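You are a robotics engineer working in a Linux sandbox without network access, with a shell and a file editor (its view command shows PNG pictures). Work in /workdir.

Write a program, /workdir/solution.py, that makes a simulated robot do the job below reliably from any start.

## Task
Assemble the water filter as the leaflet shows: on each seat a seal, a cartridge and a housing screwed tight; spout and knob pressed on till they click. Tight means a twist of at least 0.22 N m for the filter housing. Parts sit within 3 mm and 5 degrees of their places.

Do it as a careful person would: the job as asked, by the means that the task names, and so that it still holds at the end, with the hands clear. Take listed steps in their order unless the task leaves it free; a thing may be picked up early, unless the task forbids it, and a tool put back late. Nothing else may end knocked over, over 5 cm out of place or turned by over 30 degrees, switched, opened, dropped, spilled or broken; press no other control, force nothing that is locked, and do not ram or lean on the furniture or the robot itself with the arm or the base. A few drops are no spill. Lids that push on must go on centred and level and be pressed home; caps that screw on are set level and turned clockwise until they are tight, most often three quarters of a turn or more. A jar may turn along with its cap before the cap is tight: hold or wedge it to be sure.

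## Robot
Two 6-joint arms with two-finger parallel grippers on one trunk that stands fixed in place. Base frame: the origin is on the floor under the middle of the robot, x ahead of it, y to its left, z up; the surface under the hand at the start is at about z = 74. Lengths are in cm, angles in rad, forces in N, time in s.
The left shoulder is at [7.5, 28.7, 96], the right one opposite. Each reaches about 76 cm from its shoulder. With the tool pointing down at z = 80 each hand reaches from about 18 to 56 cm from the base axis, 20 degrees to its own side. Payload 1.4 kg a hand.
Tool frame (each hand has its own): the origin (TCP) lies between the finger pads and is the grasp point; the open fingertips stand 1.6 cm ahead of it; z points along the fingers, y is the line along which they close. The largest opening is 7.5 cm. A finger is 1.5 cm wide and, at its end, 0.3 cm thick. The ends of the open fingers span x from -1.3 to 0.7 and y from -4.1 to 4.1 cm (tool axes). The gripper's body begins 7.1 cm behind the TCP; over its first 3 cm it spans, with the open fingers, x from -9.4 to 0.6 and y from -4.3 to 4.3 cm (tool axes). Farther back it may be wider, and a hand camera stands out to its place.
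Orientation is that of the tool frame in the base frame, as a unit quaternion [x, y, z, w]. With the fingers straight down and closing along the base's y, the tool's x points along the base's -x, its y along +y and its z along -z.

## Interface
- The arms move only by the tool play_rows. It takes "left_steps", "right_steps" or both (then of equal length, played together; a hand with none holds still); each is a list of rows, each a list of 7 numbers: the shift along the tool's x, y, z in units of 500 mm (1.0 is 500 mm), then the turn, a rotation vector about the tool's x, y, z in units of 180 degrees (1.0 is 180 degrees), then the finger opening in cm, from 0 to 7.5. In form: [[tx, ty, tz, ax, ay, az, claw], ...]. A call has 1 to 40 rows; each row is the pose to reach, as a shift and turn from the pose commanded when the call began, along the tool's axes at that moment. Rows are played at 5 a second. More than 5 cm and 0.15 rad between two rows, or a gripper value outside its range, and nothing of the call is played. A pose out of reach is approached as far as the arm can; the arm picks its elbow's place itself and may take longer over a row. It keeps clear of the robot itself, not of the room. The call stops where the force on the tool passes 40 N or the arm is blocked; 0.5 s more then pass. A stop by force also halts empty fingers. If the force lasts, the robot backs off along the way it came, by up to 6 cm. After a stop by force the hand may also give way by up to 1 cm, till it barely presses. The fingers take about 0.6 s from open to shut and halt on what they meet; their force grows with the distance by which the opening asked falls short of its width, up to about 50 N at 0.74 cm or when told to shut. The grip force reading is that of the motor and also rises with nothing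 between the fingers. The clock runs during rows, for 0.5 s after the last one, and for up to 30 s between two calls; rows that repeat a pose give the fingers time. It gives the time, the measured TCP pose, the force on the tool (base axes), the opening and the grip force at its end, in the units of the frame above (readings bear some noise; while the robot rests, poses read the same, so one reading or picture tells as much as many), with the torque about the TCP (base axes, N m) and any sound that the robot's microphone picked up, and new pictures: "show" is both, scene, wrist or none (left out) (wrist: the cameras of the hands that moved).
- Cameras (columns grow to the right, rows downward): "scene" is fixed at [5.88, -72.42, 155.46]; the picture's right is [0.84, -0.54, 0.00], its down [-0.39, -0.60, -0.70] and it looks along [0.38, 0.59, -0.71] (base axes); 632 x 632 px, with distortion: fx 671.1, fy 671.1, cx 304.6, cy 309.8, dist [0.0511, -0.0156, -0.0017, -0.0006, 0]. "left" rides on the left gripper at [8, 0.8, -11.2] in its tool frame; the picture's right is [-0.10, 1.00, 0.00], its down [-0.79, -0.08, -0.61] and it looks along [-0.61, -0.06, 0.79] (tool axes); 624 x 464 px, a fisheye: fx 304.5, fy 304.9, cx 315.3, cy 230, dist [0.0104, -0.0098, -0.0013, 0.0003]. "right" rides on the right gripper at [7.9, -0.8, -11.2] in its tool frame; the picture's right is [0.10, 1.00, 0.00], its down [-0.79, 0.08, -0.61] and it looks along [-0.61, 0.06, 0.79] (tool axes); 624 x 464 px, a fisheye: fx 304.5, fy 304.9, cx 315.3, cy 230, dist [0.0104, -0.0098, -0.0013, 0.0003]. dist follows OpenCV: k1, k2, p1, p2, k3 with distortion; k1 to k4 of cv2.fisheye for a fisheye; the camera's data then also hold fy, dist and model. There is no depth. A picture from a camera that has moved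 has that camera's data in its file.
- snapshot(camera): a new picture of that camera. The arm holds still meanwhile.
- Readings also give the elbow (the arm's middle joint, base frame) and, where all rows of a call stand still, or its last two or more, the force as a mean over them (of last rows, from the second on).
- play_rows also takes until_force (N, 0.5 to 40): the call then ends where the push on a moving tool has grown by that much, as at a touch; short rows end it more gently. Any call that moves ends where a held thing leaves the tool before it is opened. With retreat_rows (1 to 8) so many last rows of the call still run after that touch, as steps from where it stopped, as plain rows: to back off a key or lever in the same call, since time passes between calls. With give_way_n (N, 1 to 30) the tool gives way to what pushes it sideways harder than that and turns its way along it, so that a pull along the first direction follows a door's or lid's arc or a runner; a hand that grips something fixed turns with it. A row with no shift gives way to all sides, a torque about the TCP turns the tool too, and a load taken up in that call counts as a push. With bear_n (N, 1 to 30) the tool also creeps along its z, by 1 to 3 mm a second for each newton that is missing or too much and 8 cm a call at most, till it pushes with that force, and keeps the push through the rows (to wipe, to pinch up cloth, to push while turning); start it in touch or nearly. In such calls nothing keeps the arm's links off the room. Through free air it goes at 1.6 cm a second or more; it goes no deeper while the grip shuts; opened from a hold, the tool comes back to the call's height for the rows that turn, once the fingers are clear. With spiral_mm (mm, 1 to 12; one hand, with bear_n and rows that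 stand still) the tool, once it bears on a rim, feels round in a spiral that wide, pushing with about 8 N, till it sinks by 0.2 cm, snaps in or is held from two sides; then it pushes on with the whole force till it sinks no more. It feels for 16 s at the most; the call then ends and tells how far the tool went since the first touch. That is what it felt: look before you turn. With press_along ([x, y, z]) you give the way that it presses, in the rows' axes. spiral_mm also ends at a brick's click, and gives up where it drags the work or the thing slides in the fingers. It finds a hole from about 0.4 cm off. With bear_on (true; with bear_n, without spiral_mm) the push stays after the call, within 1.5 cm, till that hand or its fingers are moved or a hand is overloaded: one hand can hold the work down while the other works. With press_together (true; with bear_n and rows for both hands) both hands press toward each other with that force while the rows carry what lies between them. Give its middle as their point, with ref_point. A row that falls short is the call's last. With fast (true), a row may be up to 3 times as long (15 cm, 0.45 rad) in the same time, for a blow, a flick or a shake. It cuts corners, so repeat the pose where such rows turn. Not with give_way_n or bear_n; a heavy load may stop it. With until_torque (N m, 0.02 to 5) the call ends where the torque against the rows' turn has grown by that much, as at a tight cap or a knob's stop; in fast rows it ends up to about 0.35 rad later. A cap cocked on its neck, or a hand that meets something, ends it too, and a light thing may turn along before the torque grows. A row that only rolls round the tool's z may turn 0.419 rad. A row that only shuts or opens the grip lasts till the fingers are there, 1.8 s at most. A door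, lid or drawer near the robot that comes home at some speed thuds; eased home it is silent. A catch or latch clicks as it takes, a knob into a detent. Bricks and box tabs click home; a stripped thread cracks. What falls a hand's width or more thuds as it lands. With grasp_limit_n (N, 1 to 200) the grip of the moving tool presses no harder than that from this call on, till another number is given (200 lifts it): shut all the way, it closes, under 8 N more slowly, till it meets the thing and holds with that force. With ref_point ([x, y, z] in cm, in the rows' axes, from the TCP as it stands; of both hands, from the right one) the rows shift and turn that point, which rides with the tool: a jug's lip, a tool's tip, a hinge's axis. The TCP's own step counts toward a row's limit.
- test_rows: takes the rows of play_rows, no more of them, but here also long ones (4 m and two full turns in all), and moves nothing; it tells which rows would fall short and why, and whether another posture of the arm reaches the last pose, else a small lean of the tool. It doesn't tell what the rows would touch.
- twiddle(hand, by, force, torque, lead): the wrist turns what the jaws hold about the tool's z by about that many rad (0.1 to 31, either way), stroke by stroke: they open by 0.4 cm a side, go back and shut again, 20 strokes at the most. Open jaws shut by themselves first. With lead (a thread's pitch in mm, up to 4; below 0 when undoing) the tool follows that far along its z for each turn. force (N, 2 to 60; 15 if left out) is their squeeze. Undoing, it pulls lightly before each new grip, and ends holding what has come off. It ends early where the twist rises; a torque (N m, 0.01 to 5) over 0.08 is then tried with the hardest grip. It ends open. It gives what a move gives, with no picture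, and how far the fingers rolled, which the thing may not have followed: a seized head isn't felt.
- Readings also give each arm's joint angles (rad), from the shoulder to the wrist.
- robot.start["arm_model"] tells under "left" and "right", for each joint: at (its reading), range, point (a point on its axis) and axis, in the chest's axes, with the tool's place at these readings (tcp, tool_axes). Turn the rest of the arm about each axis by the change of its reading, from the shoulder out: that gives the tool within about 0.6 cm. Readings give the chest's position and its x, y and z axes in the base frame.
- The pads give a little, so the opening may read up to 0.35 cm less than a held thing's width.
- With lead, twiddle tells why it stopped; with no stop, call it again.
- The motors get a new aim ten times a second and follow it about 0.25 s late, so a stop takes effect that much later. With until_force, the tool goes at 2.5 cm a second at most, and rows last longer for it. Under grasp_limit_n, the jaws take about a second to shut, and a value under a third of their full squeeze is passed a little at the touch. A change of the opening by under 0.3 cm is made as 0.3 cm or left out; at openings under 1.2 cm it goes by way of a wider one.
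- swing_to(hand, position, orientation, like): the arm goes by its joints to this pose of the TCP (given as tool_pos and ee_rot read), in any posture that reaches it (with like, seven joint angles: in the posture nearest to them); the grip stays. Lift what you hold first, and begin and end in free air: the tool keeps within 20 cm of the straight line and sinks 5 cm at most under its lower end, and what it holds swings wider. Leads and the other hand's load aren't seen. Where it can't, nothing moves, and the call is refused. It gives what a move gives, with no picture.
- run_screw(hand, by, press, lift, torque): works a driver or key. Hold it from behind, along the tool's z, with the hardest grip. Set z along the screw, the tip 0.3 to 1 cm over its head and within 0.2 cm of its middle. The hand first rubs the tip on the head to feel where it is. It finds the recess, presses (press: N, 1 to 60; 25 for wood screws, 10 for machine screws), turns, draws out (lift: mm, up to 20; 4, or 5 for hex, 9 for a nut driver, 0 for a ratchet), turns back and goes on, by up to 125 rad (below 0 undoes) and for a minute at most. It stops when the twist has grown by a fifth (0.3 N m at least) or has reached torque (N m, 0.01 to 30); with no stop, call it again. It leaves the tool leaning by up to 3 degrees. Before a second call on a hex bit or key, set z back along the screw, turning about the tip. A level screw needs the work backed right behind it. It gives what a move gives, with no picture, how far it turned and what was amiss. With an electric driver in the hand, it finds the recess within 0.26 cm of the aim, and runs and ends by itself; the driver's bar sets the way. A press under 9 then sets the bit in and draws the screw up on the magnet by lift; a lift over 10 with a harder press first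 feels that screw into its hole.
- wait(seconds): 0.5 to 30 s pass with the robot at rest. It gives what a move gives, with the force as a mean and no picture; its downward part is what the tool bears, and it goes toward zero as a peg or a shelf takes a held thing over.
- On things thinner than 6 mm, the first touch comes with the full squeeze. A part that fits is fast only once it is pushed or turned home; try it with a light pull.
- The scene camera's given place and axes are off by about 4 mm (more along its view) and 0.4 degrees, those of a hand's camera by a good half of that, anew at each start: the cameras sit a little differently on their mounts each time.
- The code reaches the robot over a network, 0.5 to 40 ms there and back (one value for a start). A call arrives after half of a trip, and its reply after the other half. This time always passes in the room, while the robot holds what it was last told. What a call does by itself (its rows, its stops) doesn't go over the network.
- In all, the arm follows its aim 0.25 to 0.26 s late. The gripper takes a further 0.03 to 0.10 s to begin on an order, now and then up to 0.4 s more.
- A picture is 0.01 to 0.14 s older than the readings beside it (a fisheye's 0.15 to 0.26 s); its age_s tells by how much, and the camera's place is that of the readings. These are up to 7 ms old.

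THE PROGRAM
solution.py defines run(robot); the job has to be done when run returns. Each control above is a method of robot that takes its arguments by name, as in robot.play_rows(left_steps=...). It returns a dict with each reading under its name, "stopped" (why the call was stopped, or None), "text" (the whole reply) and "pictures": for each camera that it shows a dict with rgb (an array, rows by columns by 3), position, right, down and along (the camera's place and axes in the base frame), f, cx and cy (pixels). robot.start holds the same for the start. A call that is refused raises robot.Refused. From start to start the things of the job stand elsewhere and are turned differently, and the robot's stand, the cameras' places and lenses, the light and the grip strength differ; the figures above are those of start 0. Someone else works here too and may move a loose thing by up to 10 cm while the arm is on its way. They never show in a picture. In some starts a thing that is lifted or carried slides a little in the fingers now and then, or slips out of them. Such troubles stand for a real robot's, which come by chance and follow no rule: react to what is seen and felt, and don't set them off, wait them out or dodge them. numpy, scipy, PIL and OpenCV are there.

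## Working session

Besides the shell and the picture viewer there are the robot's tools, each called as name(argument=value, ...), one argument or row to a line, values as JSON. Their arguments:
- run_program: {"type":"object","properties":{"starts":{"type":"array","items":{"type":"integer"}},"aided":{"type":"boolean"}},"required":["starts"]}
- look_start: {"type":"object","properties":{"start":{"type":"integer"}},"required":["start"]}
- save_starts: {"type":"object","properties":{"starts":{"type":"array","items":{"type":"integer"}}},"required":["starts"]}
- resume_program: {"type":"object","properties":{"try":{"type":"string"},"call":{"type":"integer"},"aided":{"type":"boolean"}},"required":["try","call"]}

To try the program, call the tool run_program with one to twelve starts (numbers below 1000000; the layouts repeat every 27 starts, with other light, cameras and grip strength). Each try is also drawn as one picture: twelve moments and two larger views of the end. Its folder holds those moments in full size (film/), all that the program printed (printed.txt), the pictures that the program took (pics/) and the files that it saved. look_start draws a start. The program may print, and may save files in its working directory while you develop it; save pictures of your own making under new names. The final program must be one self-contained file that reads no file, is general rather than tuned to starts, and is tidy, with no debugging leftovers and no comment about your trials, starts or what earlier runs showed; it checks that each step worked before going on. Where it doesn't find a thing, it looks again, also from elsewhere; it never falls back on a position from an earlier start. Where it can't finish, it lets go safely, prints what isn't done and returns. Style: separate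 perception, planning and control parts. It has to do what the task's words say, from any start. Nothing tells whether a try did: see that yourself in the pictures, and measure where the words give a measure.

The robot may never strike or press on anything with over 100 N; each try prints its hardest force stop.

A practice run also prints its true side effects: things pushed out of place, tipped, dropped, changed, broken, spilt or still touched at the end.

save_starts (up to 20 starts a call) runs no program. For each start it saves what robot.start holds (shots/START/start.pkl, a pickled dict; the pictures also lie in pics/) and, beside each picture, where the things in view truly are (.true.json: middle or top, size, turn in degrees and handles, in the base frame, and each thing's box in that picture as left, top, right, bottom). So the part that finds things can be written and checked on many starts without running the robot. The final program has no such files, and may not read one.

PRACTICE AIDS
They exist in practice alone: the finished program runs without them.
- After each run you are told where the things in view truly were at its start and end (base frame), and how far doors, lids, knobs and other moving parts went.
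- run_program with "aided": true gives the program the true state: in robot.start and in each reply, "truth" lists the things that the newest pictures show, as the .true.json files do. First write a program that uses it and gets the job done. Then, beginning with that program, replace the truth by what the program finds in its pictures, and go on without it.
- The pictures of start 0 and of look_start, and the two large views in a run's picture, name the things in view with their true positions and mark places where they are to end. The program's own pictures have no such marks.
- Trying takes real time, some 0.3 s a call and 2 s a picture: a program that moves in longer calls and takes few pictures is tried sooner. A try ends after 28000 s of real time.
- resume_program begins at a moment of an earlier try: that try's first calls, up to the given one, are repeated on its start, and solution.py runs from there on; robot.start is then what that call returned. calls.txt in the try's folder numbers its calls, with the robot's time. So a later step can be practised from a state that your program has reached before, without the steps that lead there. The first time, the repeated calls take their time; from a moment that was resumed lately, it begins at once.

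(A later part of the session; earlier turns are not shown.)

```bash
cd /workdir; cat src/d2_find.py
```

```text
# ======================================================================================
# Perception: finding and following the things
# ======================================================================================

WOOD_RGB = np.array([140.0, 100, 68])
HANDS = {"left": 1, "right": -1}


class Chart:
    """The table from above: for each colour and height, the share of the views that show it there."""

    def __init__(self, views, centre=(55, 0), half=(45, 70), cell=0.5):
        self.views, self.cell = views, cell
        x, y = [c + np.arange(-h, h + cell / 2, cell) for c, h in zip(centre, half)]
        self.points = np.stack(np.meshgrid(x, y, [TABLE], indexing="ij"), -1)[:, :, 0]
        self.labels = [view.colours() for view in views]
        self.allowed = np.ones(self.points.shape[:2], bool)
        self.pixels = {}

    def share(self, colour, height):
        level = round(2 * height) / 2
        if level not in self.pixels:
            self.pixels[level] = [np.int16(np.clip(view.project(self.points + level * Z).round(), -1, 9999))
                                  for view in self.views]
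        labels = np.array([cv2.remap(image, pixels, None, cv2.INTER_NEAREST)
                           for image, pixels in zip(self.labels, self.pixels[level])])
        return np.float32((labels & colour > 0).sum(0) / ((labels > 0).sum(0) + min(0.1 * len(labels), 0.5)))

    def explain(self, thing):
        """Takes a known thing out of the views, so that it is neither found again nor in the way."""
        if thing.kind in (SEAL_REST, HOLDER):
            return
        hulls = [solid.surface(0.3) for solid in thing.solids]
        for view, labels in zip(self.views, self.labels):
            labels[view.silhouette(hulls) & ((labels & RED == 0) | (thing.kind is SEAL))] = 0

    def disc(self, diameter):
        return cv2.getStructuringElement(cv2.MORPH_ELLIPSE, (int(diameter / self.cell) | 1,) * 2)

    def off_table(self):
        """The wide areas that are not table: floor, walls and the leaflet."""
        foreign = cv2.medianBlur(np.uint8(self.share(FOREIGN, 0) > 0.55), 5)
        return cv2.morphologyEx(foreign, cv2.MORPH_OPEN, np.ones((25, 25), np.uint8)) > 0

    def matcher(self, colour, solids):
        """For any turn, a map of how well a coloured piece's section fits there and stands out from its surround."""
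        height = np.mean([solid.frame[2, 3] for solid in solids])
        radius = max(norm(solid.surface(0)[:, :2]).max() for solid in solids)
        belt = max(1.2, max(solid.half[:2].min() for solid in solids) * 0.7)
        size = int((radius + belt + 1) / self.cell)
        steps = np.arange(-size, size + 1) * self.cell
        grid = np.stack(np.meshgrid(steps, steps, height + np.array([-0.4, 0, 0.4]), indexing="ij"), -1)
        distance = np.min([solid.distance(grid) for solid in solids], (0, 3))
        inside, around = [np.float32(m / m.sum()) for m in (distance < 0.12, (distance > 0.85) & (distance < 0.85 + belt))]
        share = self.share(colour, height)
        spill = share + 0.3 * (self.share(SEEN, height) == 0).astype(np.float32)
        share, spill = [cv2.GaussianBlur(m, (0, 0), (belt - 0.9) / 2 / self.cell) for m in (share, spill)]
        return lambda yaw: cv2.filter2D(share, -1, spun(inside, yaw)) - cv2.filter2D(spill, -1, spun(around, yaw))

    def candidates(self, kind, count):
        """The poses at rest that agree best with a kind's colours, and their scores."""
        found = []
        for rest, floor in itertools.product(kind.rests, kind.floors):
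            bonus = 0.12 * (kind is KNOB and rest[2, 2] > 0.9)
            rest = shifted(rest, floor * Z - apply(rest, kind.centre) * [1, 1, 0])
            matchers = [self.matcher(colour, [solid.moved(rest) for solid in solids]) for colour, solids in kind.paints]
            for yaw in [0] if kind.round and rest[2, 2] > 0.9 else np.arange(0, 360, 10):
                score = self.allowed * np.mean([matcher(yaw) for matcher in matchers], 0)
                for _ in range(2):
                    _, best, _, peak = cv2.minMaxLoc(score)
                    found.append((best + bonus * (best > 0.1), pose(rz(yaw * DEG), self.points[peak[::-1]]) @ rest))
                    cv2.circle(score, peak, int(3 / self.cell), 0, -1)
        chosen = []
        for score, T in sorted(found, key=lambda f: -f[0]):
            if len(chosen) < count and score > 0.12 and not any(alike(kind, T, other) for _, other in chosen):
                chosen.append((score, T))
        return [(score, T) for score, T in chosen if score > chosen[0][0] - 0.25]


def spun(pattern, degrees):
    middle = (len(pattern) - 1) / 2
    return cv2.warpAffine(pattern, cv2.getRotationMatrix2D((middle, middle), float(degrees), 1), pattern.shape)


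def alike(kind, A, B):
    shift = apply(A, kind.centre) - apply(B, kind.centre)
    angle = angle_between(A[:3, 2], B[:3, 2]) if kind.round else gap(A, B)[1]
    return norm(shift[:2]) < (6 if kind is BASE else 2) and abs(shift[2]) < 0.7 and angle < 25 * DEG


def fit_resting(view, kind, guess, blockers, slack=1.0, search=0.0):
    """The pose of a thing that lies near a guess, after a coarse search as far as asked."""
    frame = pose(p=apply(guess, kind.centre))
    pixel = norm(frame[:3, 3] - view.eye) / view.f
    if search:
        swing = 0 if kind.round and abs(guess[2, 2]) > 0.9 else 0.14
        step = max(4 * pixel, search / 7)
        poses = variations(guess, frame, (0, 0, swing, search, search, 0), (1, 1, 0.07, step, step, 1))
        guess = best_of(view, kind.outline, guess, poses, step / pixel)[0]
        frame = pose(p=apply(guess, kind.centre))
    tilt = (0.08 if kind is SPOUT else 0.015) * slack
    widths = (9, 6, 4, 3, 2) if pixel < 0.09 else (6, 4, 3, 2)
    return fit_pose(view, kind.outline, guess, (tilt, tilt, 0.15, 0.8, 0.8, 0.3 * slack), widths, frame, blockers)


def share_in_view(view, thing, blockers):
    points = thing.kind.outline(apply(inv(thing.pose), view.eye)).moved(thing.pose).points
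    return (view.shows(points) & ~hidden(points, view.eye, blockers)).mean()


def rests_under_seals(world):
    """Likely poses of the seal rest, with scores: the seals lie along it, one of them on its middle."""
    places = [seal.pose[:3, 3] for seal in world.all(LOOSE, kind=SEAL)]
    return [(0.4, pose(rz(heading(b - a)), [a[0], a[1], TABLE])) for a, b in itertools.permutations(places, 2)]


def find(world, chart, kind):
    """The best supported thing of a kind that the views show besides the known things, if any."""
    best, least = None, 0.8
    guesses = chart.candidates(kind, 8 if kind is SPOUT else 4)
    for score, guess in guesses + (rests_under_seals(world) if kind is SEAL_REST else []):
        thing = Thing(kind, guess)
        blockers = world.blockers(thing)
        sharpness = [share_in_view(view, thing, blockers) ** 2 * view.f / norm(thing.centre - view.eye)
                     for view in chart.views]
        fits = [fit_resting(chart.views[i], kind, guess, blockers) for i in np.argsort(sharpness)[::-1][:3]]
        fits = [fit for fit in fits if fit.in_view > 0.3]
        if fits:
            centres = np.array([apply(fit.pose, kind.centre) for fit in fits])
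            scatter = norm(centres - np.median(centres, 0))
            merit = score + np.mean([fit.support for fit in fits]) - 0.15 * scatter.mean()
            fit = fits[np.argmax([fit.support for fit in fits] - 0.2 * scatter)]
            twin = any(alike(kind, fit.pose, other.pose) for other in world.all(LOOSE, FITTED, kind=kind))
            if merit > least and fit.support > kind.sure and not twin:
                best, least = Thing(kind, fit.pose), merit
    return best


def chart_of(world, views):
    chart = Chart(views)
    for thing in world.all(LOOSE, FITTED):
        chart.explain(thing)
    chart.allowed = ~chart.off_table()
    return chart


def complete(world, chart):
    """Adds the things that the world lacks, as far as the chart shows them; tells whether there were any."""
    added = False
    for kind in INVENTORY:
        while world.lacks(kind) and (thing := find(world, chart, kind)):
            world.add(thing)
            chart.explain(thing)
            added = True
    return added


def map_table(world, chart):
    """Notes where the leaflet stands and how far the table reaches."""
    beyond = chart.points[~chart.allowed]
    beyond = beyond[(beyond[:, 0] > world.base.pose[0, 3]) & (abs(beyond[:, 1]) < 45)]
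    if len(beyond):
        foot = beyond[beyond[:, 0] < beyond[:, 0].min() + 7]
        leaflet = box((0, 12), (foot[:, 1].min() - 1, foot[:, 1].max() + 1), (0, 32))
        world.walls = FURNITURE + [leaflet.moved(pose(ry(15 * DEG), [foot[:, 0].min(), 0, TABLE]))]
    foreign = cv2.morphologyEx(np.uint8(chart.share(FOREIGN, 0) > 0.55), cv2.MORPH_OPEN, chart.disc(3))
    world.table = chart.points[::4, ::4][cv2.dilate(foreign, chart.disc(13))[::4, ::4] == 0]


def levelled(base):
    return pose(rz(heading(base[:3, 0])), [base[0, 3], base[1, 3], BASE_LEVEL])


def fit_base(view, guess, blockers, tilt, shift, width):
    """The filter base near a guess. Its near side shows two edges, so either may lead the way."""
    frame, spread, fits = pose(p=guess[:3, 3]), [tilt] * 3 + [shift] * 3, []
    for outline, reach in itertools.product((base_body_outline, deck_outline), (width, width / 2)):
        rough = fit_pose(view, outline, guess, spread, (reach, 0.7 * reach, 5), frame, blockers).pose
        fits.append(fit_pose(view, base_outline, guess, spread, (6, 4, 3, 2), frame,
                             [*blockers, *Thing(BASE, rough).solids[1:]], rough))
        if fits[-1].support > 0.9:
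            break
    return max(fits, key=lambda fit: fit.support)


def find_base(view, near, radius, blockers=()):
    """The filter base within some distance of a place, in a view whose camera may be several degrees off."""
    chart = Chart([view], near[:2], (radius + 22, radius + 22), 1.0)
    chart.allowed = norm(chart.points[..., :2] - near[:2]) < radius
    best = None
    for _, guess in chart.candidates(BASE, 4):
        fit = fit_base(view, guess, blockers, 0.06, 2.0, 18)
        if fit.in_view > 0.4 and fit.support > (best.support if best else 0.75):
            best = fit
        if best and best.support > 0.9:
            break
    return best


def first_sight(models, views, scene):
    """Finds the filter base and notes each arm's sightings of it; gives its place and how doubtful that is."""
    chart = Chart(views + [scene], cell=1.0)
    chart.allowed = abs(chart.points[..., 1]) < 45
    for _, guess in chart.candidates(BASE, 6):
        fits = {view: fit for view in views if (fit := find_base(view, guess[:3, 3], 10))}
        if len(fits) > 1:
            break
    else:
        raise Mishap("the filter base was not found")
    base = levelled(max(fits.values(), key=lambda fit: fit.support * fit.in_view).pose)
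    for view, fit in fits.items():
        if gap(fit.pose, base)[1] < 0.4:
            note_sighting(models[view.side], view, fit)
    base = calibrate(list(models.values()), base, 10)
    for view in views:
        view.camera = models[view.side].camera(view.joints)
        if view not in fits:
            note_sighting(models[view.side], view, fit_base(view, base, (), 0.03, 1.5, 14))
    fit = fit_base(scene, base, (), 0.02, 1.5, 16)
    if fit.support > 0.55 and fit.in_view > 0.5:
        ray = fit.pose[:3, 3] - scene.eye
        return levelled(shifted(fit.pose, ray / ray[2] * (BASE_LEVEL - fit.pose[2, 3]))), 0.6
    return base, 5


def note_sighting(model, view, fit):
    if fit.support > 0.8 and fit.in_view > 0.4:
        noise = np.linalg.inv(fit.information) + np.diag([0.003] * 3 + [0.12] * 3) ** 2
        model.sightings.append((view.joints, inv(view.camera) @ fit.pose, np.linalg.cholesky(np.linalg.inv(noise)).T))


def aim_scene(scene, base, blockers=()):
    """Shifts the scene camera to where it sees the filter base at its known place."""
    fit = fit_base(scene, base, blockers, 0.005, 0.8, 12)
    if fit.support > 0.55 and fit.in_view > 0.3:
        scene.camera = shifted(scene.camera, base[:3, 3] - fit.pose[:3, 3])


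def calibrate(models, anchor, doubt):
    """Fits the errors of the arms to their sightings of the filter base; gives its place near the anchor."""
    def placed(x):
        return shifted(anchor @ pose(rz(x[2] * DEG)), [x[0], x[1], 0])

    def residual(x):
        misses = [x[:3] / doubt]
        for model, parameters in zip(models, x[3:].reshape(len(models), -1)):
            model.set_parameters(parameters)
            misses += [(parameters - model.PRIOR) / model.SPREAD, model.misses(placed(x)).ravel()]
        return np.concatenate(misses)

    x = np.concatenate([np.zeros(3)] + [model.parameters for model in models])
    while True:
        x = gauss_newton(residual, x, 3)
        residual(x)
        sizes = [norm(model.misses(placed(x))) for model in models]
        worst = np.argmax([size.max(initial=0) for size in sizes])
        if sizes[worst].max(initial=0) < 8:
            return placed(x)
        del models[worst].sightings[np.argmax(sizes[worst])]


class Eyes:
    """Turns the robot's pictures into views, with each camera's colours and mount set right."""

    def __init__(self, start, models):
        self.models, self.gains = models, {}
        for side, model in models.items():
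            view = View(start["pictures"][side], model.mount)
            fit = fit_pose(view, partial(finger_outline, HANDS[side]), pose(), [0.005] * 3 + [0.25] * 3,
                           (14, 8, 5, 3, 2), view.camera)
            if fit.support > 0.6:
                model.mount = inv(fit.pose) @ model.mount

    def view(self, name, picture, reading):
        joints = {side: model.motor_state(reading) for side, model in self.models.items()}
        arms = [solid for side in SIDES if side != name for solid in arm_solids(self.models[side], joints[side])]
        if name in SIDES:
            model = self.models[name]
            tool = model.tool(joints[name])
            hulls = [apply(tool, hull) for hull in gripper_hulls(HANDS[name], reading[name + "_opening"])]
            view = View(picture, model.camera(joints[name]), gripper=hulls, arms=arms)
            view.side, view.joints, view.tool = name, joints[name], tool
        else:
            view = View(picture, camera_pose(picture), arms=arms)
        if name not in self.gains:
            self.gains[name] = wood_gain(view)
        view.gain = self.gains[name]
        return view


def wood_gain(view):
    """The factors for red, green and blue that give the table its usual colour."""
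    points = box_corners(np.arange(30, 70), np.arange(-45, 45), [TABLE])
    rgb = view.sample(view.rgb, view.project(points))[view.shows(points)] + 1.0
    wood = rgb[(abs(np.log(rgb[:, 0] / rgb[:, 1]) - 0.38) < 0.27) & (abs(np.log(rgb[:, 1] / rgb[:, 2]) - 0.5) < 0.42)]
    return np.float32(WOOD_RGB / np.median(wood, 0) if len(wood) > 50 else np.ones(3))
```

```bash
cd /workdir; cat src/e_plan.py src/f_paths.py
```

```text
# ======================================================================================
# Planning: grasps, and the way of a part to its site
# ======================================================================================

def finger_balls():
    """Balls that fill one finger: centre, radius and the room that each should have."""
    rows = []
    for z, near, far, thick, count in ((1.45, 0.5, -0.5, 0.3, 3), (0.7, 0.55, -1.1, 0.42, 3), (0, 0.6, -1.6, 0.55, 4),
                                       (-0.7, 0.65, -2.0, 0.65, 4), (-1.4, 0.65, -2.4, 0.75, 4),
                                       (-2.4, 0.6, -3.1, 1.15, 4), (-3.6, 0.5, -4.1, 1.6, 4),
                                       (-4.8, 0.3, -5.6, 2.0, 4), (-6, 0.1, -7.8, 2.4, 5)):
        rows += [[x, 0.08 + thick / 2, z, thick / 2, 0.4 + 0.1 * (1.45 - z)] for x in np.linspace(near, far, count)]
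    return np.array(rows)


FINGER = finger_balls()
PALM = np.vstack([balls(1.6, box_corners((-7.8, -4.4, -0.9), (-3, 0, 3), (-8.6,))),
                  balls(3.3, box_corners((-4.4,), (0,), (-12, -16))),
                  balls(1.0, box_corners((0, 2.2, 4.4, 6.6), (0,), (-12.4,))), balls(1.9, [8.7, 0, -11.8])])
LINKS = ((2, balls(4.0, np.linspace([6, 0, 6], [20, 0, 6], 3))), (3, balls(4.5, 0 * X)), (4, balls(3.8, [0 * X, 5 * X])))
NO_LOAD = np.zeros((0, 4))
STANDOFF, LIFT = 4.5, 4.0
RELAY = 2.0       # the price of setting a part down and taking it anew


def backed(tool, distance=STANDOFF):
    return tool @ pose(p=-distance * Z)


def arm_balls(model, q, opening, load=NO_LOAD):
    """Centres of the balls that fill an arm at each of many postures, their radii and the room they want."""
    frames = model.frames(q)
    half = np.broadcast_to(opening, q.shape[:-1])[..., None, None] / 2
    fingers = [apply(frames[-1], (FINGER[:, :3] + half * Y) * [1, side, 1]) for side in (1, -1)]
    others = [(frames[-1], np.vstack([PALM, load]))] + [(frames[j], link) for j, link in LINKS]
    radii = np.concatenate([FINGER[:, 3]] * 2 + [link[:, 3] for _, link in others])
    room = np.r_[FINGER[:, 4], FINGER[:, 4], np.full(len(radii) - 2 * len(FINGER), 1.6)]
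    return np.concatenate(fingers + [apply(T, link[:, :3]) for T, link in others], -2), radii, room


def reach_price(model, poses):
    """What it costs to work near the arm's limits; the last axis but two lists poses that go together."""
    margin = model.solve(poses)[1].min(-1)
    return np.where(margin > 0.06, (np.maximum(0.3 - margin, 0) / 0.22) ** 2, np.inf)


def room_price(model, poses, opening, solids, slack=0.0):
    """What it costs to work close to other things."""
    points, radii, room = arm_balls(model, model.solve(poses)[0], opening[:, None])
    share = np.minimum((clearance(points, radii, solids, 1.6) + slack) / room, 1)
    worst = share.min((-1, -2))
    return np.where(worst > 0.1, 2 * (1 - worst) ** 2 + (1 - share[:, 0]).sum(-1) / 20, np.inf)


def work_prices(model, tools, opening, prices, solids, stations, slack=0.0):
    """Adds the prices of reach and of room for tool poses; `stations` gives the poses that go with each."""
    prices = np.array(np.broadcast_to(prices, tools.shape[:-2]), float)
    opening = np.broadcast_to(opening, prices.shape)
    open_ = np.isfinite(prices)
    prices[open_] += reach_price(model, stations(tools[open_]))
    if solids is not None:
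        which = np.argwhere(np.isfinite(prices))
        for batch in np.array_split(which, 1 + len(which) // 150):
            at = tuple(batch.T)
            prices[at] += room_price(model, stations(tools[at]), opening[at], solids, slack)
    return prices


@dataclass(eq=False)
class Stop:
    """Poses in which a part may be taken or left, the price of each, and how far it is lifted there."""
    poses: np.ndarray
    price: object = 0.0
    lift: float = LIFT
    slack: float = 0.0        # by this much the fingers may crowd their surround
    site: Site = None

    def passes(self, tools):
        """The poses that a grasp passes: at the part, backed off from it and lifted with it."""
        return np.stack([tools, backed(tools, 1.2), backed(tools), shifted(tools, self.lift / 2 * Z),
                         shifted(tools, self.lift * Z)], -3)

    def rate(self, model, kind, grasps, solids):
        """For each grasp the best tool pose here and its price. Without solids only the reach counts."""
        poses = (self.poses[:, None] @ pose(ROUND)).reshape(-1, 4, 4) if kind.round else self.poses
        tools = poses @ grasps.poses[:, None]
        askew, dip, camera_on_top = abs(tools[..., 2, 1]), -tools[..., 2, 2], tools[..., 2, 0] > 0.2
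        prices = np.where((dip > -0.02) & (askew < 0.65), self.price + grasps.price[:, None] + 1.5 * askew ** 2, np.inf)
        if self.site:
            out_of_sight = angle_between(inv(grasps.poses @ model.mount)[:, None, :3, 3], Z) > 38 * DEG
            prices = np.where(camera_on_top | out_of_sight, np.inf, prices + 9 * np.maximum(0.6 - dip, 0))
        prices = work_prices(model, tools, grasps.opening[:, None], prices, solids, self.passes, self.slack)
        best = np.arange(len(tools)), prices.argmin(1)
        return tools[best], prices[best]


def site_stop(world, site):
    if site.kind is SEAL:
        return Stop(site.pose(world.base.pose, NECK_TOP + 0.8)[None], lift=2.5, site=site)
    T, lift = site.pose(world.base.pose, site.rest), site.entry - site.rest + 1.5
    if site.kind.round:
        return Stop(T[None], lift=lift, site=site)
    yaw = heading(T[:3, 0]) + np.radians(np.arange(-180, 180, 10))
    swivel = abs(wrap(yaw) - heading(T[:3, 0]))
    prices = np.where(abs(wrap(yaw)) < 140 * DEG, 0.3 * swivel, np.inf)
    return Stop(pose(rz(yaw), T[:3, 3]), prices, lift, site=site)


def spare_spots(world, solids, count=16):
    """Well spread points of the table with room round them, near enough to one of the arms."""
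    points = world.table[(world.table[:, 0] > 27) & (norm(abs(world.table[:, :2]) - [6, 29]) < 56)]
    room = np.min([clearance(points + height * Z, 0, solids[len(FURNITURE):], 12) for height in (1, 6)], 0)
    spots = []
    while len(spots) < count and room.max(initial=0) > 4.5:
        best = np.argmax(room - 0.06 * abs(points[:, 1]))
        if room[best] > 4.5:
            spots.append(points[best])
        room[norm(points - points[best]) < 7] = 0
    return spots


def table_stops(world, kind, solids):
    """All the ways in which a part may be left on the table."""
    stops = []
    for spot, rest in itertools.product(spare_spots(world, solids), kind.rests):
        standing = rest[2, 2] > 0.9
        rest = shifted(rest, -apply(rest, kind.centre) * [1, 1, 0])
        for T in pose(ROUND[:1] if standing else ROUND[::2], spot) @ rest:
            room = clearance(apply(T, kind.balls[:, :3]), kind.balls[:, 3], solids[1:], 4).min()
            if room > 1.5 and (standing or kind in (HOUSING, SPOUT)):
                price = 0.2 * (4 - room) + 0.6 * (not standing) + 2 * (kind is SEAL)
                stops.append(Stop(T[None], price, slack=0.1))
    return stops


@dataclass
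class Leg:
    """One carry: who takes the part how, and where it goes."""
    price: float
    side: str
    thing: Thing
    width: float
    opening: float
    take: np.ndarray          # the tool's poses
    leave: np.ndarray
    lift: float
    stop: Stop


def cheapest_route(costs):
    """From costs by arm, stop and grasp: the price and the legs (arm, grasp, from, to) from stop 0 to stop 1."""
    value = np.full(costs.shape[1], np.inf)
    value[1] = 0
    for _ in range(4):
        leave = costs + value[:, None]
        take = costs + leave.min(1)[:, None]
        value[2:] = take.min((0, 2))[2:] + RELAY
    legs, here = [], 0
    while here != 1 and len(legs) < 4:
        arm, grasp = np.unravel_index(take[:, here].argmin(), take[:, here].shape)
        legs.append((arm, grasp, here, leave[arm, :, grasp].argmin()))
        here = legs[-1][-1]
    return take[:, 0].min(), legs


def plan_leg(world, models, thing, site, lift=LIFT, holder=None, grasp=None, direct=True):
    """The first leg of a part's cheapest way to its site, or None. A holder and its grasp may be given."""
    kind, solids = thing.kind, world.solids(thing)
    grasps = kind.grasps if holder is None else grasp + kind.grasps
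    stops = [Stop(thing.pose[None], lift=lift, slack=0.2), site_stop(world, site)]
    rated, exact = {}, set()

    def costs():
        for a, s in itertools.product(range(2), range(len(stops))):
            if (a, s) not in rated:
                rated[a, s] = stops[s].rate(models[SIDES[a]], kind, grasps, None)
        table = np.array([[rated[a, s][1] for s in range(len(stops))] for a in range(2)])
        if holder is not None:
            table[:, 0], table[SIDES.index(holder), 0, 0] = np.inf, 0
            table[SIDES.index(holder), 1, 0] += 0 if direct else 20
        return table

    while True:
        price, legs = cheapest_route(costs())
        rough = {(a, s) for a, _, *ends in legs for s in ends} - exact
        if np.isfinite(price) and rough:
            for a, s in rough:
                rated[a, s] = stops[s].rate(models[SIDES[a]], kind, grasps, solids)
            exact |= rough
        elif price > RELAY + 0.5 and len(stops) == 2 and (spare := table_stops(world, kind, solids)):
            stops += spare
        elif np.isfinite(price):
            a, g, _, s = legs[0]
            return Leg(price, SIDES[a], thing, grasps.width[g], grasps.opening[g], rated[a, 0][0][g], rated[a, s][0][g],
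                       lift, stops[s])
        else:
            return None


# ======================================================================================
# Planning: where to look from, how to get there and how to turn a part on its site
# ======================================================================================

VIEW_TURNS = (ROUND[:, None, None] @ ry(-np.radians([0, 15, 30, 45, 58]))[:, None] @ DOWN
              @ rz(np.radians([0, -45, 45, -90, 90]))).reshape(-1, 3, 3)
EXITS = box_corners((0, 5), (0, 4, 9, 15, 24), (0, 8, 18))      # back along the fingers, up, in toward the shoulder
CRUISE = TABLE + 11.5     # no loose thing is as tall as this, seen or not
STROKE_STEP = 5 * DEG


def viewpoint(eye, bearing, dip):
    """The pose of a hand's camera that looks down by an angle; its pictures are upside down."""
    return pose(rz(bearing) @ ry(dip) @ np.array([Y, Z, X]).T, eye)


def plan_view(model, target, distance, like, solids, screens, load=NO_LOAD, unlike=()):
    """The price and the tool's pose for a clear look at a point: near one posture, and away from earlier eyes."""
    tools = np.concatenate([backed(pose(VIEW_TURNS, target), distance * k) for k in (1, 1.4)])
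    prices = reach_price(model, tools[:, None])
    tools, prices = tools[np.isfinite(prices)], prices[np.isfinite(prices)]
    if not len(tools):
        return np.inf, None
    q, eyes = model.solve(tools)[0], (tools @ model.mount)[:, :3, 3]
    points, radii, _ = arm_balls(model, q, WIDEST, load)
    room = clearance(points, radii, solids, 3).min(1)
    low = np.maximum(CRUISE - (points[..., 2] - radii).min(1), 0)
    marks = target + 2 * np.vstack([spokes(4), Z])
    rays = marks[:, None] + np.linspace(0.1, 0.8, 12)[:, None] * (eyes[:, None, None] - marks[:, None])
    screened = (clearance(rays, 0, screens, 0.1).min(-1) < 0).mean(-1)
    sight = eyes - target
    prices += (np.where(room > 1, 3 - room, np.inf) + 0.3 * low + 4 * screened + 0.05 * norm(sight)
               + 5 * np.maximum(0.62 - unit(sight)[:, 2], 0) + 0.6 * norm(q - like))
    for eye in unlike:
        prices += 5 * np.maximum(1 - angle_between(sight, eye - target) / (45 * DEG), 0)
    return prices.min(), tools[prices.argmin()]


def sweep_prices(model, starts, ends, opening, load, solids):
    """For straight moves of the joints: the price of each, and the least room on it."""
    q = starts[:, None] + np.linspace(0, 1, 15)[:, None] * (ends - starts)[:, None]
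    points, radii, _ = arm_balls(model, q, opening, load)
    room = clearance(points, radii, solids, 3)
    steps = np.diff(points, axis=1)
    crowded = 30 * (1 - np.minimum(room[:, 1:], room[:, :-1]) / 3) ** 2
    low = 3 * np.clip((CRUISE - (points[:, 1:, :, 2] + points[:, :-1, :, 2]) / 2 + radii) / 3, 0, 1)
    prices = norm(steps).mean(-1) + (norm(steps) * crowded).max(-1) + (norm(steps[..., :2]) * low).max(-1)
    return prices.sum(1), room.min((1, 2))


def exits(model, q):
    """Postures that lead up and out of the clutter round a posture."""
    tool = model.tool(q)
    inward = unit((model.true.origin - tool[:3, 3]) * [1, 1, 0])
    postures, margin = model.solve(shifted(tool, EXITS[1:] @ [-tool[:3, 2], Z, inward]))
    raised = q - np.outer([0, 0.2, 0.45], np.eye(6)[1])
    return np.vstack([raised, postures[margin > 0.05]])


def plan_transit(model, start, goal, opening, load, solids):
    """Postures that lead from one posture to another, above and round all that is known."""
    sweep = partial(sweep_prices, model, opening=opening, load=load, solids=solids)
    ways = [exits(model, end) for end in (start, goal)]
    (out, out_room), (into, in_room) = [sweep(np.tile(way[0], (len(way), 1)), way) for way in ways]
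    if in_room[0] < -0.5:
        raise Mishap("there is no room for the hand")
    places = [model.tool(way)[:, :3, 3] for way in ways]
    bounds = out[:, None] + into + 0.8 * norm(places[0][:, None] - places[1])
    order = np.argsort(bounds, None)
    best, least = None, np.inf
    for batch in np.array_split(order, 1 + len(order) // 30):
        i, j = np.unravel_index(batch, bounds.shape)
        if bounds[i[0], j[0]] > least:
            break
        prices, room = sweep(ways[0][i], ways[1][j])
        room = np.min([room, out_room[i], in_room[j]], 0)
        prices = np.where(room > min(0.4, out_room[0], in_room[0]) - 0.4, prices + out[i] + into[j], np.inf)
        if prices.min() < least:
            best, least = (i[prices.argmin()], j[prices.argmin()]), prices.min()
    if best is None:
        raise Mishap("there is no free way for the arm")
    return [start] + [ways[k][i] for k, i in enumerate(best) if i] + [goal]


def paced(model, postures, step=4.0, turn=0.135):
    """Rows that lead through postures, slowing down at each."""
    rows = []
    for a, b in itertools.pairwise(postures):
        fine = np.linspace(0, 1, 41)
        tools = model.nominal.tool(a + fine[:, None] * (b - a))
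        moves = inv(tools[:-1]) @ tools[1:]
        effort = np.maximum(norm(moves[:, :3, 3]) / step, norm(rotvec(moves[:, :3, :3])) / turn)
        effort = np.r_[0, np.cumsum(np.maximum(effort, abs(b - a).max() / 40 / 0.2) + 1e-6)]
        pace = np.r_[0.5, np.ones(int(effort[-1])), 0.5]
        rows += list(a + np.interp(np.cumsum(pace) / pace.sum() * effort[-1], effort, fine)[:, None] * (b - a))
    return rows


def aligned(tool, grip, goal):
    """The pose near a tool's pose that puts the held part's axis and origin on those of a goal."""
    held = tool @ grip
    tool = turned(tool, turn_onto(held[:3, 2], goal[:3, 2]), held[:3, 3])
    return shifted(tool, goal[:3, 3] - held[:3, 3])


def hooking(tool, grip, neck_top, pull, height):
    """The tool's pose with a seal's far side hanging over a neck, pulled toward the fingers by some way."""
    held = tool @ grip
    out = tool[:3, 1] * np.sign(tool[:3, 1] @ (tool[:3, 3] - held[:3, 3]))
    out, up = unit(out * [1, 1, 0]), neck_top[:3, 2]
    tool = aligned(tool, grip, pose(turn_onto(Z, unit(up - 0.19 * out)), neck_top[:3, 3] + pull * out))
    lowest = np.vstack([apply(tool, box_corners((-0.65, 0.65), (0,), (1.6,))), (tool @ grip)[:3, 3] + 2.6 * out + 0.5 * up])
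    return shifted(tool, (height - ((lowest - neck_top[:3, 3]) @ up).min()) * up)


@dataclass
class Stroke:
    """One turn of a part on its site, from gripping it to letting go."""
    price: float
    side: str
    tools: np.ndarray
    width: float
    opening: float


def plan_stroke(model, thing, angle, solids):
    """A stroke that turns a part about its axis by as much of an angle as the arm can, or None."""
    grasps, way = thing.kind.turning, np.copysign(STROKE_STEP, angle)
    tools = thing.pose @ pose(rz(np.arange(72) * way))[:, None] @ grasps.poses
    prices = work_prices(model, tools, grasps.opening, grasps.price, solids, lambda T: T[:, None])
    ends = prices + work_prices(model, tools, grasps.opening, np.where(np.isfinite(prices), 0, np.inf), solids,
                                lambda T: np.stack([backed(T, STANDOFF / 2), backed(T)], 1))
    starts = ends.copy()
    if thing.kind is SPOUT:
        starts[np.cos(np.arange(72) * way) < -0.1] = np.inf
    wanted = min(int(np.ceil(abs(angle) / STROKE_STEP)), 44)
    best, worst = None, prices
    for steps in range(wanted + 1):
        worst = np.maximum(worst, np.roll(prices, -steps, 0))
        total = worst + (starts + np.roll(ends, -steps, 0)) / 4 + 4 * np.log((wanted + 0.2) / (steps + 0.2))
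        i, g = np.unravel_index(total.argmin(), total.shape)
        if total[i, g] < (best.price if best else np.inf) and (steps or not wanted):
            turns = i * way + np.linspace(0, np.sign(angle) * min(abs(angle), steps * STROKE_STEP), steps + 1)
            best = Stroke(total[i, g], model.side, thing.pose @ pose(rz(turns)) @ grasps.poses[g],
                          grasps.width[g], grasps.opening[g])
    return best


def plan_nudge(model, seat, low_side, solids):
    """The price and two poses of the shut fingers that push the low side of a hanging seal in to its neck."""
    turns = rz(heading(low_side)) @ ROUND[:, None] @ ry(-np.radians([0, 10, 20, 30, 38, 45, 52])) @ DOWN
    turns = turns.reshape(-1, 3, 3)
    reach = abs(low_side @ turns) @ [0.65, 0.4, 0]
    tips = seat + (SEAL_OUTER + 0.25 + reach)[:, None] * low_side + (0.3 + 0.65 * abs(turns[:, 2, :1])) * Z
    tools = backed(pose(turns, tips), 1.6)

    def passes(T):
        out = shifted(T, 1.6 * low_side)
        return np.stack([T, out, shifted(out, 3 * Z)], 1)

    prices = work_prices(model, tools, 0, 2 * (1 - abs(low_side @ turns)[:, 1]) - turns[:, 2, 0], solids, passes, 0.1)
    return prices.min(), passes(tools[[prices.argmin()]])[0]
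```

```bash
cd /workdir; cat dev/rec.py dev/an3.py dev/sv1.py dev/sv2.py dev/worlds.py dev/pl1.py dev/pl3.py dev/fake.py; cat /tmp/sv.py; cat xb.sh show.sh
```

```text
# ---- development recorder (not part of the final program)
import pickle as _pk, time as _tm, os as _os, traceback as _tb
np.set_printoptions(precision=2, suppress=True, linewidth=200)
_OUT = open('out.txt', 'w')
def say(*a): print(' '.join(' '.join(str(x).split()).replace('[ ', '[').replace(' ]', ']') for x in a), file=_OUT, flush=True)
class Recorder:
    def __init__(s, robot):
        s.robot = robot; s.Refused = robot.Refused; s.start = robot.start; s.n = 0; s.f = open('calls.pkl', 'wb'); s.last = s.start; s.save('start', {}, s.start)
    def save(s, name, kw, r):
        q = dict(r); q['pictures'] = {c: {k: v for k, v in p.items() if k != 'rgb'} for c, p in (r.get('pictures') or {}).items()}
        for c, p in (r.get('pictures') or {}).items(): cv2.imwrite('c%03d_%s.png' % (s.n, c), p['rgb'][:, :, ::-1])
        _pk.dump((name, kw, q), s.f); s.f.flush(); s.last = r
    def call(s, name, kw):
        r = getattr(s.robot, name)(**kw); s.n += 1; s.save(name, kw, r); return r
    def play_rows(s, **kw): return s.call('play_rows', kw)
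    def snapshot(s, **kw): return s.call('snapshot', kw)
import sys,pickle,os,json,time,glob,numpy as np
sys.path.insert(0,'/workdir/dev')
from truth import start,truth
np.set_printoptions(precision=2,suppress=True,linewidth=200)
for f in sorted(glob.glob('/workdir/src/*.py')): exec(compile(open(f).read(),f,'exec'))
_s=open('/workdir/dev/an2.py').read();exec(_s[_s.index('def draw('):])
def calls(run,pics=True):
    d='/workdir/runs/'+run;f=open(d+'/calls.pkl','rb');L=[]
    while 1:
        try: L.append(pickle.load(f))
        except Exception: break
    class P(dict):
        def __missing__(s,k):
            if k!='rgb': raise KeyError(k)
            return np.ascontiguousarray(cv2.imread(s['file'])[:,:,::-1])
    for n,(name,kw,r) in enumerate(L): r['pictures']={c:P(p,file=d+'/c%03d_%s.png'%(n,c)) for c,p in r['pictures'].items()}
    return L
TN={'seal':'sealing','housing':'housing','spout':'swivel','knob':'knob','seal rest':'rest','spout holder':'holder','filter base':'filter base'}
def truth_of(T,th):
    n=TN.get(th.kind.name,th.kind.name.split()[0]);l=[t for t in T if n in t['name']]
    return min(l,key=lambda t:norm(np.array(t['centre'])-th.centre)) if l else None
def overlay(v,things,scale=1):
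    I=cv2.resize(v.rgb[:,:,::-1],None,fx=scale,fy=scale).copy();m=cv2.resize(v.free,None,fx=scale,fy=scale)==0;I[m]=I[m]//2+[40,0,0]
    for t in things:
        P=ol(t.kind.outline,t.pose,v).points
        for x,y in v.project(P)[v.shows(P)]: cv2.circle(I,(int((x+.5)*scale),int((y+.5)*scale)),1 if scale>1.4 else 0,(0,255,0),-1)
    return I
exec(open('/workdir/dev/an3.py').read())
def survey(run,verbose=True):
    L=calls(run);st=L[0][2];models={s:ArmModel(st,s) for s in SIDES};t0=time.process_time();eyes=Eyes(st,models)
    V=[eyes.view(c,r['pictures'][c],r) for n,(_,_,r) in enumerate(L[:12]) for c in r['pictures'] if c!='scene'];sc=eyes.view('scene',L[12][2]['pictures']['scene'],L[11][2])
    T=[t for _,_,r in L for t in r.get('truth',[])];tb=[t for t in T if 'filter base' in t['name']][0]
    TB=pose(rz(tb['yaw']*DEG),tb['centre'][:2]+[74.5])@pose(p=X)
    A,d=first_sight(models,V,sc);base=calibrate(list(models.values()),A,d);aim_scene(sc,base)
    for v in V: v.camera=models[v.side].camera(v.joints)
    res=[gap(m.camera(q)@s,base)[0] for m in models.values() for q,s,w in m.sightings]
    print(run,'err',base[:2,3]-TB[:2,3],'%.1f'%np.degrees(gap(base,TB)[1]),[len(m.sightings) for m in models.values()],'res',np.array(res),'scene',d,A[:2,3]-TB[:2,3],'%.1f'%np.degrees(gap(A,TB)[1]),'t%.1f'%(time.process_time()-t0))
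    return base,V+[sc],T,TB
if __name__=='__main__':
    for s in sys.argv[1:]:
        out=survey('025_start'+s);pickle.dump(out,open('/tmp/sv%s.pkl'%s,'wb'))
exec(open('/workdir/dev/an3.py').read())
ims=[];_f=find
for s in sys.argv[1:]:
    base,V,T,TB=pickle.load(open('/tmp/sv%s.pkl'%s,'rb'));w=World();w.place_base(base);t0=time.process_time();ch=chart_of(w,V);complete(w,ch);map_table(w,ch);o=[]
    for th in w.things[1:]:
        th2=Thing(th.kind,TB@inv(base)@th.pose);t=truth_of(T,th2)
        if t is None: o.append(th.kind.name+'?');continue
        e=th2.centre-t['centre'];tilt=np.degrees(angle_between(th.pose[:3,2],Z));da=wrap(heading(th2.pose[:3,2 if tilt>45 else 0])-t['yaw']*DEG)/DEG
        bad=norm(e[:2])>(.7 if th.kind is not SPOUT else 1.2) or abs(tilt-t['tilt'])>6 and th.kind is not SPOUT or (th.kind in(HOUSING,HOLDER) and (tilt>45 or th.kind is HOLDER) and abs(da)>5) or th.kind is SEAL_REST and abs(np.sin(da*DEG))>.03
        if bad: o.append('%s %s tilt %.0f/%.0f dyaw %.0f;'%(th.kind.name,e,tilt,t['tilt'],da))
    print(s,'t%.1f'%(time.process_time()-t0),'missing',[k.name for k,c in INVENTORY.items() if w.lacks(k)],*o,'leaflet',w.walls[-1].frame[:2,3].round(),w.walls[-1].half[1],len(w.table))
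    sp=w.all(LOOSE,kind=SPOUT)
    if sp:
        v=max(V,key=lambda v:v.shows(ol(spout_outline,sp[0].pose,v).points).mean()**4*v.f/norm(v.eye-sp[0].centre));ims.append(draw(v,[ol(t.kind.outline,t.pose,v) for t in sp+w.all(LOOSE,kind=HOLDER)],sp[0].centre,24,300))
    pickle.dump(([(t.kind.name,t.pose) for t in w.things],w.walls,w.table),open('/tmp/w%s.pkl'%s,'wb'))
grid(ims,6)
# worlds from truth (spout side from detection where known, else both)
from lay import full
def world_from_truth(s,side=0):
    T=full(s);w=World();b=[t for t in T if 'filter base' in t['name']][0];w.place_base(pose(rz(b['yaw']*DEG),b['centre'][:2]+[74.5])@pose(p=X))
    for t in T:
        n=t['name'];c=np.array(t['centre']);Rz=rz(t['yaw']*DEG);th=None
        if 'rest' in n: th=Thing(SEAL_REST,pose(Rz,[c[0],c[1],74]))
        elif 'holder' in n: th=Thing(HOLDER,pose(Rz,[c[0],c[1],74]))
        elif 'sealing' in n: th=Thing(SEAL,pose(Rz,c-.23*Z))
        elif 'knob' in n: th=Thing(KNOB,pose(Rz,[c[0],c[1],74]))
        elif 'cartridge' in n: th=Thing([k for k in CARTRIDGES if k.name.split()[0]==n.split()[0]][0],pose(Rz,[c[0],c[1],74]))
        elif 'housing' in n: th=Thing(HOUSING,pose(Rz@ry(t['tilt']*DEG),c)@pose(p=-5*Z))
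        elif 'swivel' in n:
            R=SPOUT_TRUE[s] if s in SPOUT_TRUE else Rz@rx(t["tilt"]*DEG)
            th=Thing(SPOUT,pose(R,c)@pose(p=[-2.5,0,-8]))
        if th and w.lacks(th.kind): w.things.append(th)
    bx=w.base.pose[0,3];w.walls=FURNITURE+[box((0,12),(-22,22),(0,32)).moved(pose(ry(15*DEG),[bx+22,w.base.pose[1,3],TABLE]))]
    front=min(t.centre[0] for t in w.things)-6
    P=box_corners(np.arange(10,100,2),np.arange(-70,70,2),[TABLE]);w.table=P[(P[:,0]>front+6.5)&(P[:,0]<bx+15)&(abs(P[:,1])<52)]
    return w
SPOUT_TRUE={}
exec(open('/workdir/dev/an3.py').read());exec(open('/workdir/dev/worlds.py').read())
def lean(T): return np.degrees(np.arccos(-T[2,2]))
for s in map(int,sys.argv[1:]):
    st=start(s);models={k:ArmModel(st,k) for k in SIDES};w=world_from_truth(s);sites=[Site(*r) for r in SITES];o=[];t0=time.process_time()
    y=lambda x:x.pose(w.base.pose,0)[1,3]
    order=sites[:3]+sorted(sites[3:6],key=y)+sorted(sites[6:9],key=lambda x:-y(x))+sites[9:]
    for site in order:
        things=w.all(LOOSE,kind=site.kind);txt=site.kind.name[:2]+':'
        if not things: o.append(txt+'none');continue
        for n in range(4):
            legs=[l for l in (plan_leg(w,models,t,site) for t in things) if l]
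            if not legs: txt+='FAIL';break
            l=min(legs,key=lambda l:l.price);things=[l.thing];l.thing.pose=l.leave@inv(l.take)@l.thing.pose
            txt+=(l.side[0] if l.stop.site else l.side[0].upper())+('%.0f'%lean(l.leave) if l.stop.site else '')
            if n==0: p=l.price
            if l.stop.site: l.thing.pose=site.pose(w.base.pose,site.rest);l.thing.state=FITTED;txt+='(%.1f)'%p;break
        o.append(txt)
    print(s,'t%.0f'%(time.process_time()-t0),*o,flush=True)
exec(open('/workdir/dev/an3.py').read());exec(open('/workdir/dev/worlds.py').read())
def lean(T): return np.degrees(np.arccos(-T[2,2]))
for s in range(27):
    st=start(s);models={k:ArmModel(st,k) for k in SIDES};w=world_from_truth(s);sites=[Site(*r) for r in SITES];o=[];t0=time.process_time()
    def put(site):
        t=w.all(LOOSE,kind=site.kind);t=t[0] if t else Thing(site.kind,pose());t.pose=site.pose(w.base.pose,site.rest);t.state=FITTED;return t
    def show(t,a):
        r=[x for x in (plan_stroke(models[k],t,a,w.solids(t)) for k in SIDES) if x]
        if not r: o.append('FAIL');return
        b=min(r,key=lambda x:x.price);o.append('%s%.0f:%d/%.1f(%.1f)'%(b.side[0],lean(b.tools[0]),5*len(b.tools)-5,b.opening,b.price));return b
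    for site in sites[:6]: put(site)
    for i in (7,6,8): show(put(sites[i]),-20)
    show(put(sites[9]),0);t=put(sites[10]);g=heading(w.base.pose[:3,0]);t.pose=pose(rz(100*DEG),t.pose[:3,3]);o.append('|')
    for _ in range(4):
        e=g-heading(t.pose[:3,0]);b=show(t,e)
        if not b or abs(e)<.01: break
        t.pose=b.tools[-1]@inv(b.tools[0])@t.pose
    print(s,'t%.1f'%(time.process_time()-t0),*o,flush=True)
# kinematic stand-in, only to catch slips of the pen before a real try
import sys,os,numpy as np
sys.path.insert(0,'/workdir/dev')
from truth import start,truth
os.environ['FAKE']='1';os.makedirs('/tmp/fake',exist_ok=True);os.chdir('/tmp/fake')
ns={};exec(compile(open('/workdir/solution.py').read(),'solution.py','exec'),ns)
class Robot:
    fake=1
    class Refused(Exception): pass
    def __init__(s,n):
        s.start=start(n);s.start['truth']=truth(n);s.m={k:ns['ArmModel'](s.start,k) for k in ('left','right')};s.T={k:s.m[k].read_pose(s.start) for k in s.m};s.r=dict(s.start);s.t=0;s.calls=0
    def snapshot(s,**kw): return s.r
    def play_rows(s,**kw):
        r=dict(s.r);s.calls+=1
        for k in s.m:
            if k+'_steps' in kw:
                rows=np.array(kw[k+'_steps']);assert 1<=len(rows)<=40 and 0<=rows[:,6].min() and rows[:,6].max()<=7.5
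                D=ns['pose'](ns['rot'](rows[:,3:6]*np.pi),rows[:,:3]*50);P=np.concatenate([np.eye(4)[None],D]);E=ns['inv'](P[:-1])@P[1:]
                assert ns['norm'](E[:,:3,3]).max()<5 and ns['norm'](ns['rotvec'](E[:,:3,:3])).max()<.15
                s.T[k]=s.T[k]@D[-1];m=s.m[k];q=m.nominal.joints(s.T[k])[0];a=np.zeros(7);a[m.used]=q*m.sign+m.zero
                r[k+'_joint angles']=list(a);r[k+'_tool_pos']=list(s.T[k][:3,3]);r[k+'_opening']=rows[-1,6];s.t+=.2*len(rows)+.5
        r['time']=s.t;s.r=r;return r
R=Robot(int(sys.argv[1]))
_r=ns.get('restore')
def restore(robot,run,call):
    H=_r(robot,run,call)
    for h in H:
        k=h.side;R.T[k]=h.m.nominal.tool(h.aim);a=np.zeros(7);a[h.m.used]=h.aim*h.m.sign+h.m.zero;R.r[k+'_joint angles']=list(a);R.r[k+'_tool_pos']=list(R.T[k][:3,3]);h.r=R.r
    return H
ns['restore']=restore
ns['run'](R);print('fake ok',R.t,R.calls)
WIDEST=7.5
SURVEY = (((24, 12, 110), 5, 34), ((39, 16, 102), -8, 30), ((42, 44, 104), -62, 38), ((22, 38, 110), -12, 44))
def survey_poses(m):
    sg=1 if m.side=='left' else -1
    return [viewpoint(np.array(e)*[1,sg,1],sg*h*DEG,d*DEG)@inv(m.mount) for e,h,d in SURVEY]
def run(robot):
    robot=Recorder(robot);A=[Arm(robot,s) for s in SIDES]
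    def go(a,T,**k):
        q,m=a.model.solve(T);say(a.side,T[:3,3],np.degrees(q),m);a.settle(paced(a.model,[a.aim,q]),**k)
    park=lambda a:pose(DOWN,[25,45 if a.side=='left' else -45,98])
    go(A[1],park(A[1]))
    for a in A:
        for T in survey_poses(a.model): go(a,T,show='wrist')
        go(a,park(a))
    robot.snapshot(camera='scene')
cat src/a_*.py src/b_*.py src/c*.py src/d*.py src/e*.py dev/xlib.py dev/$1.py > solution.py
# compact view of an experiment's log
grep -v -E "T filter housing \[(61.9|31.8)" runs/$1/out.txt | cut -c1-${2:-170}
```

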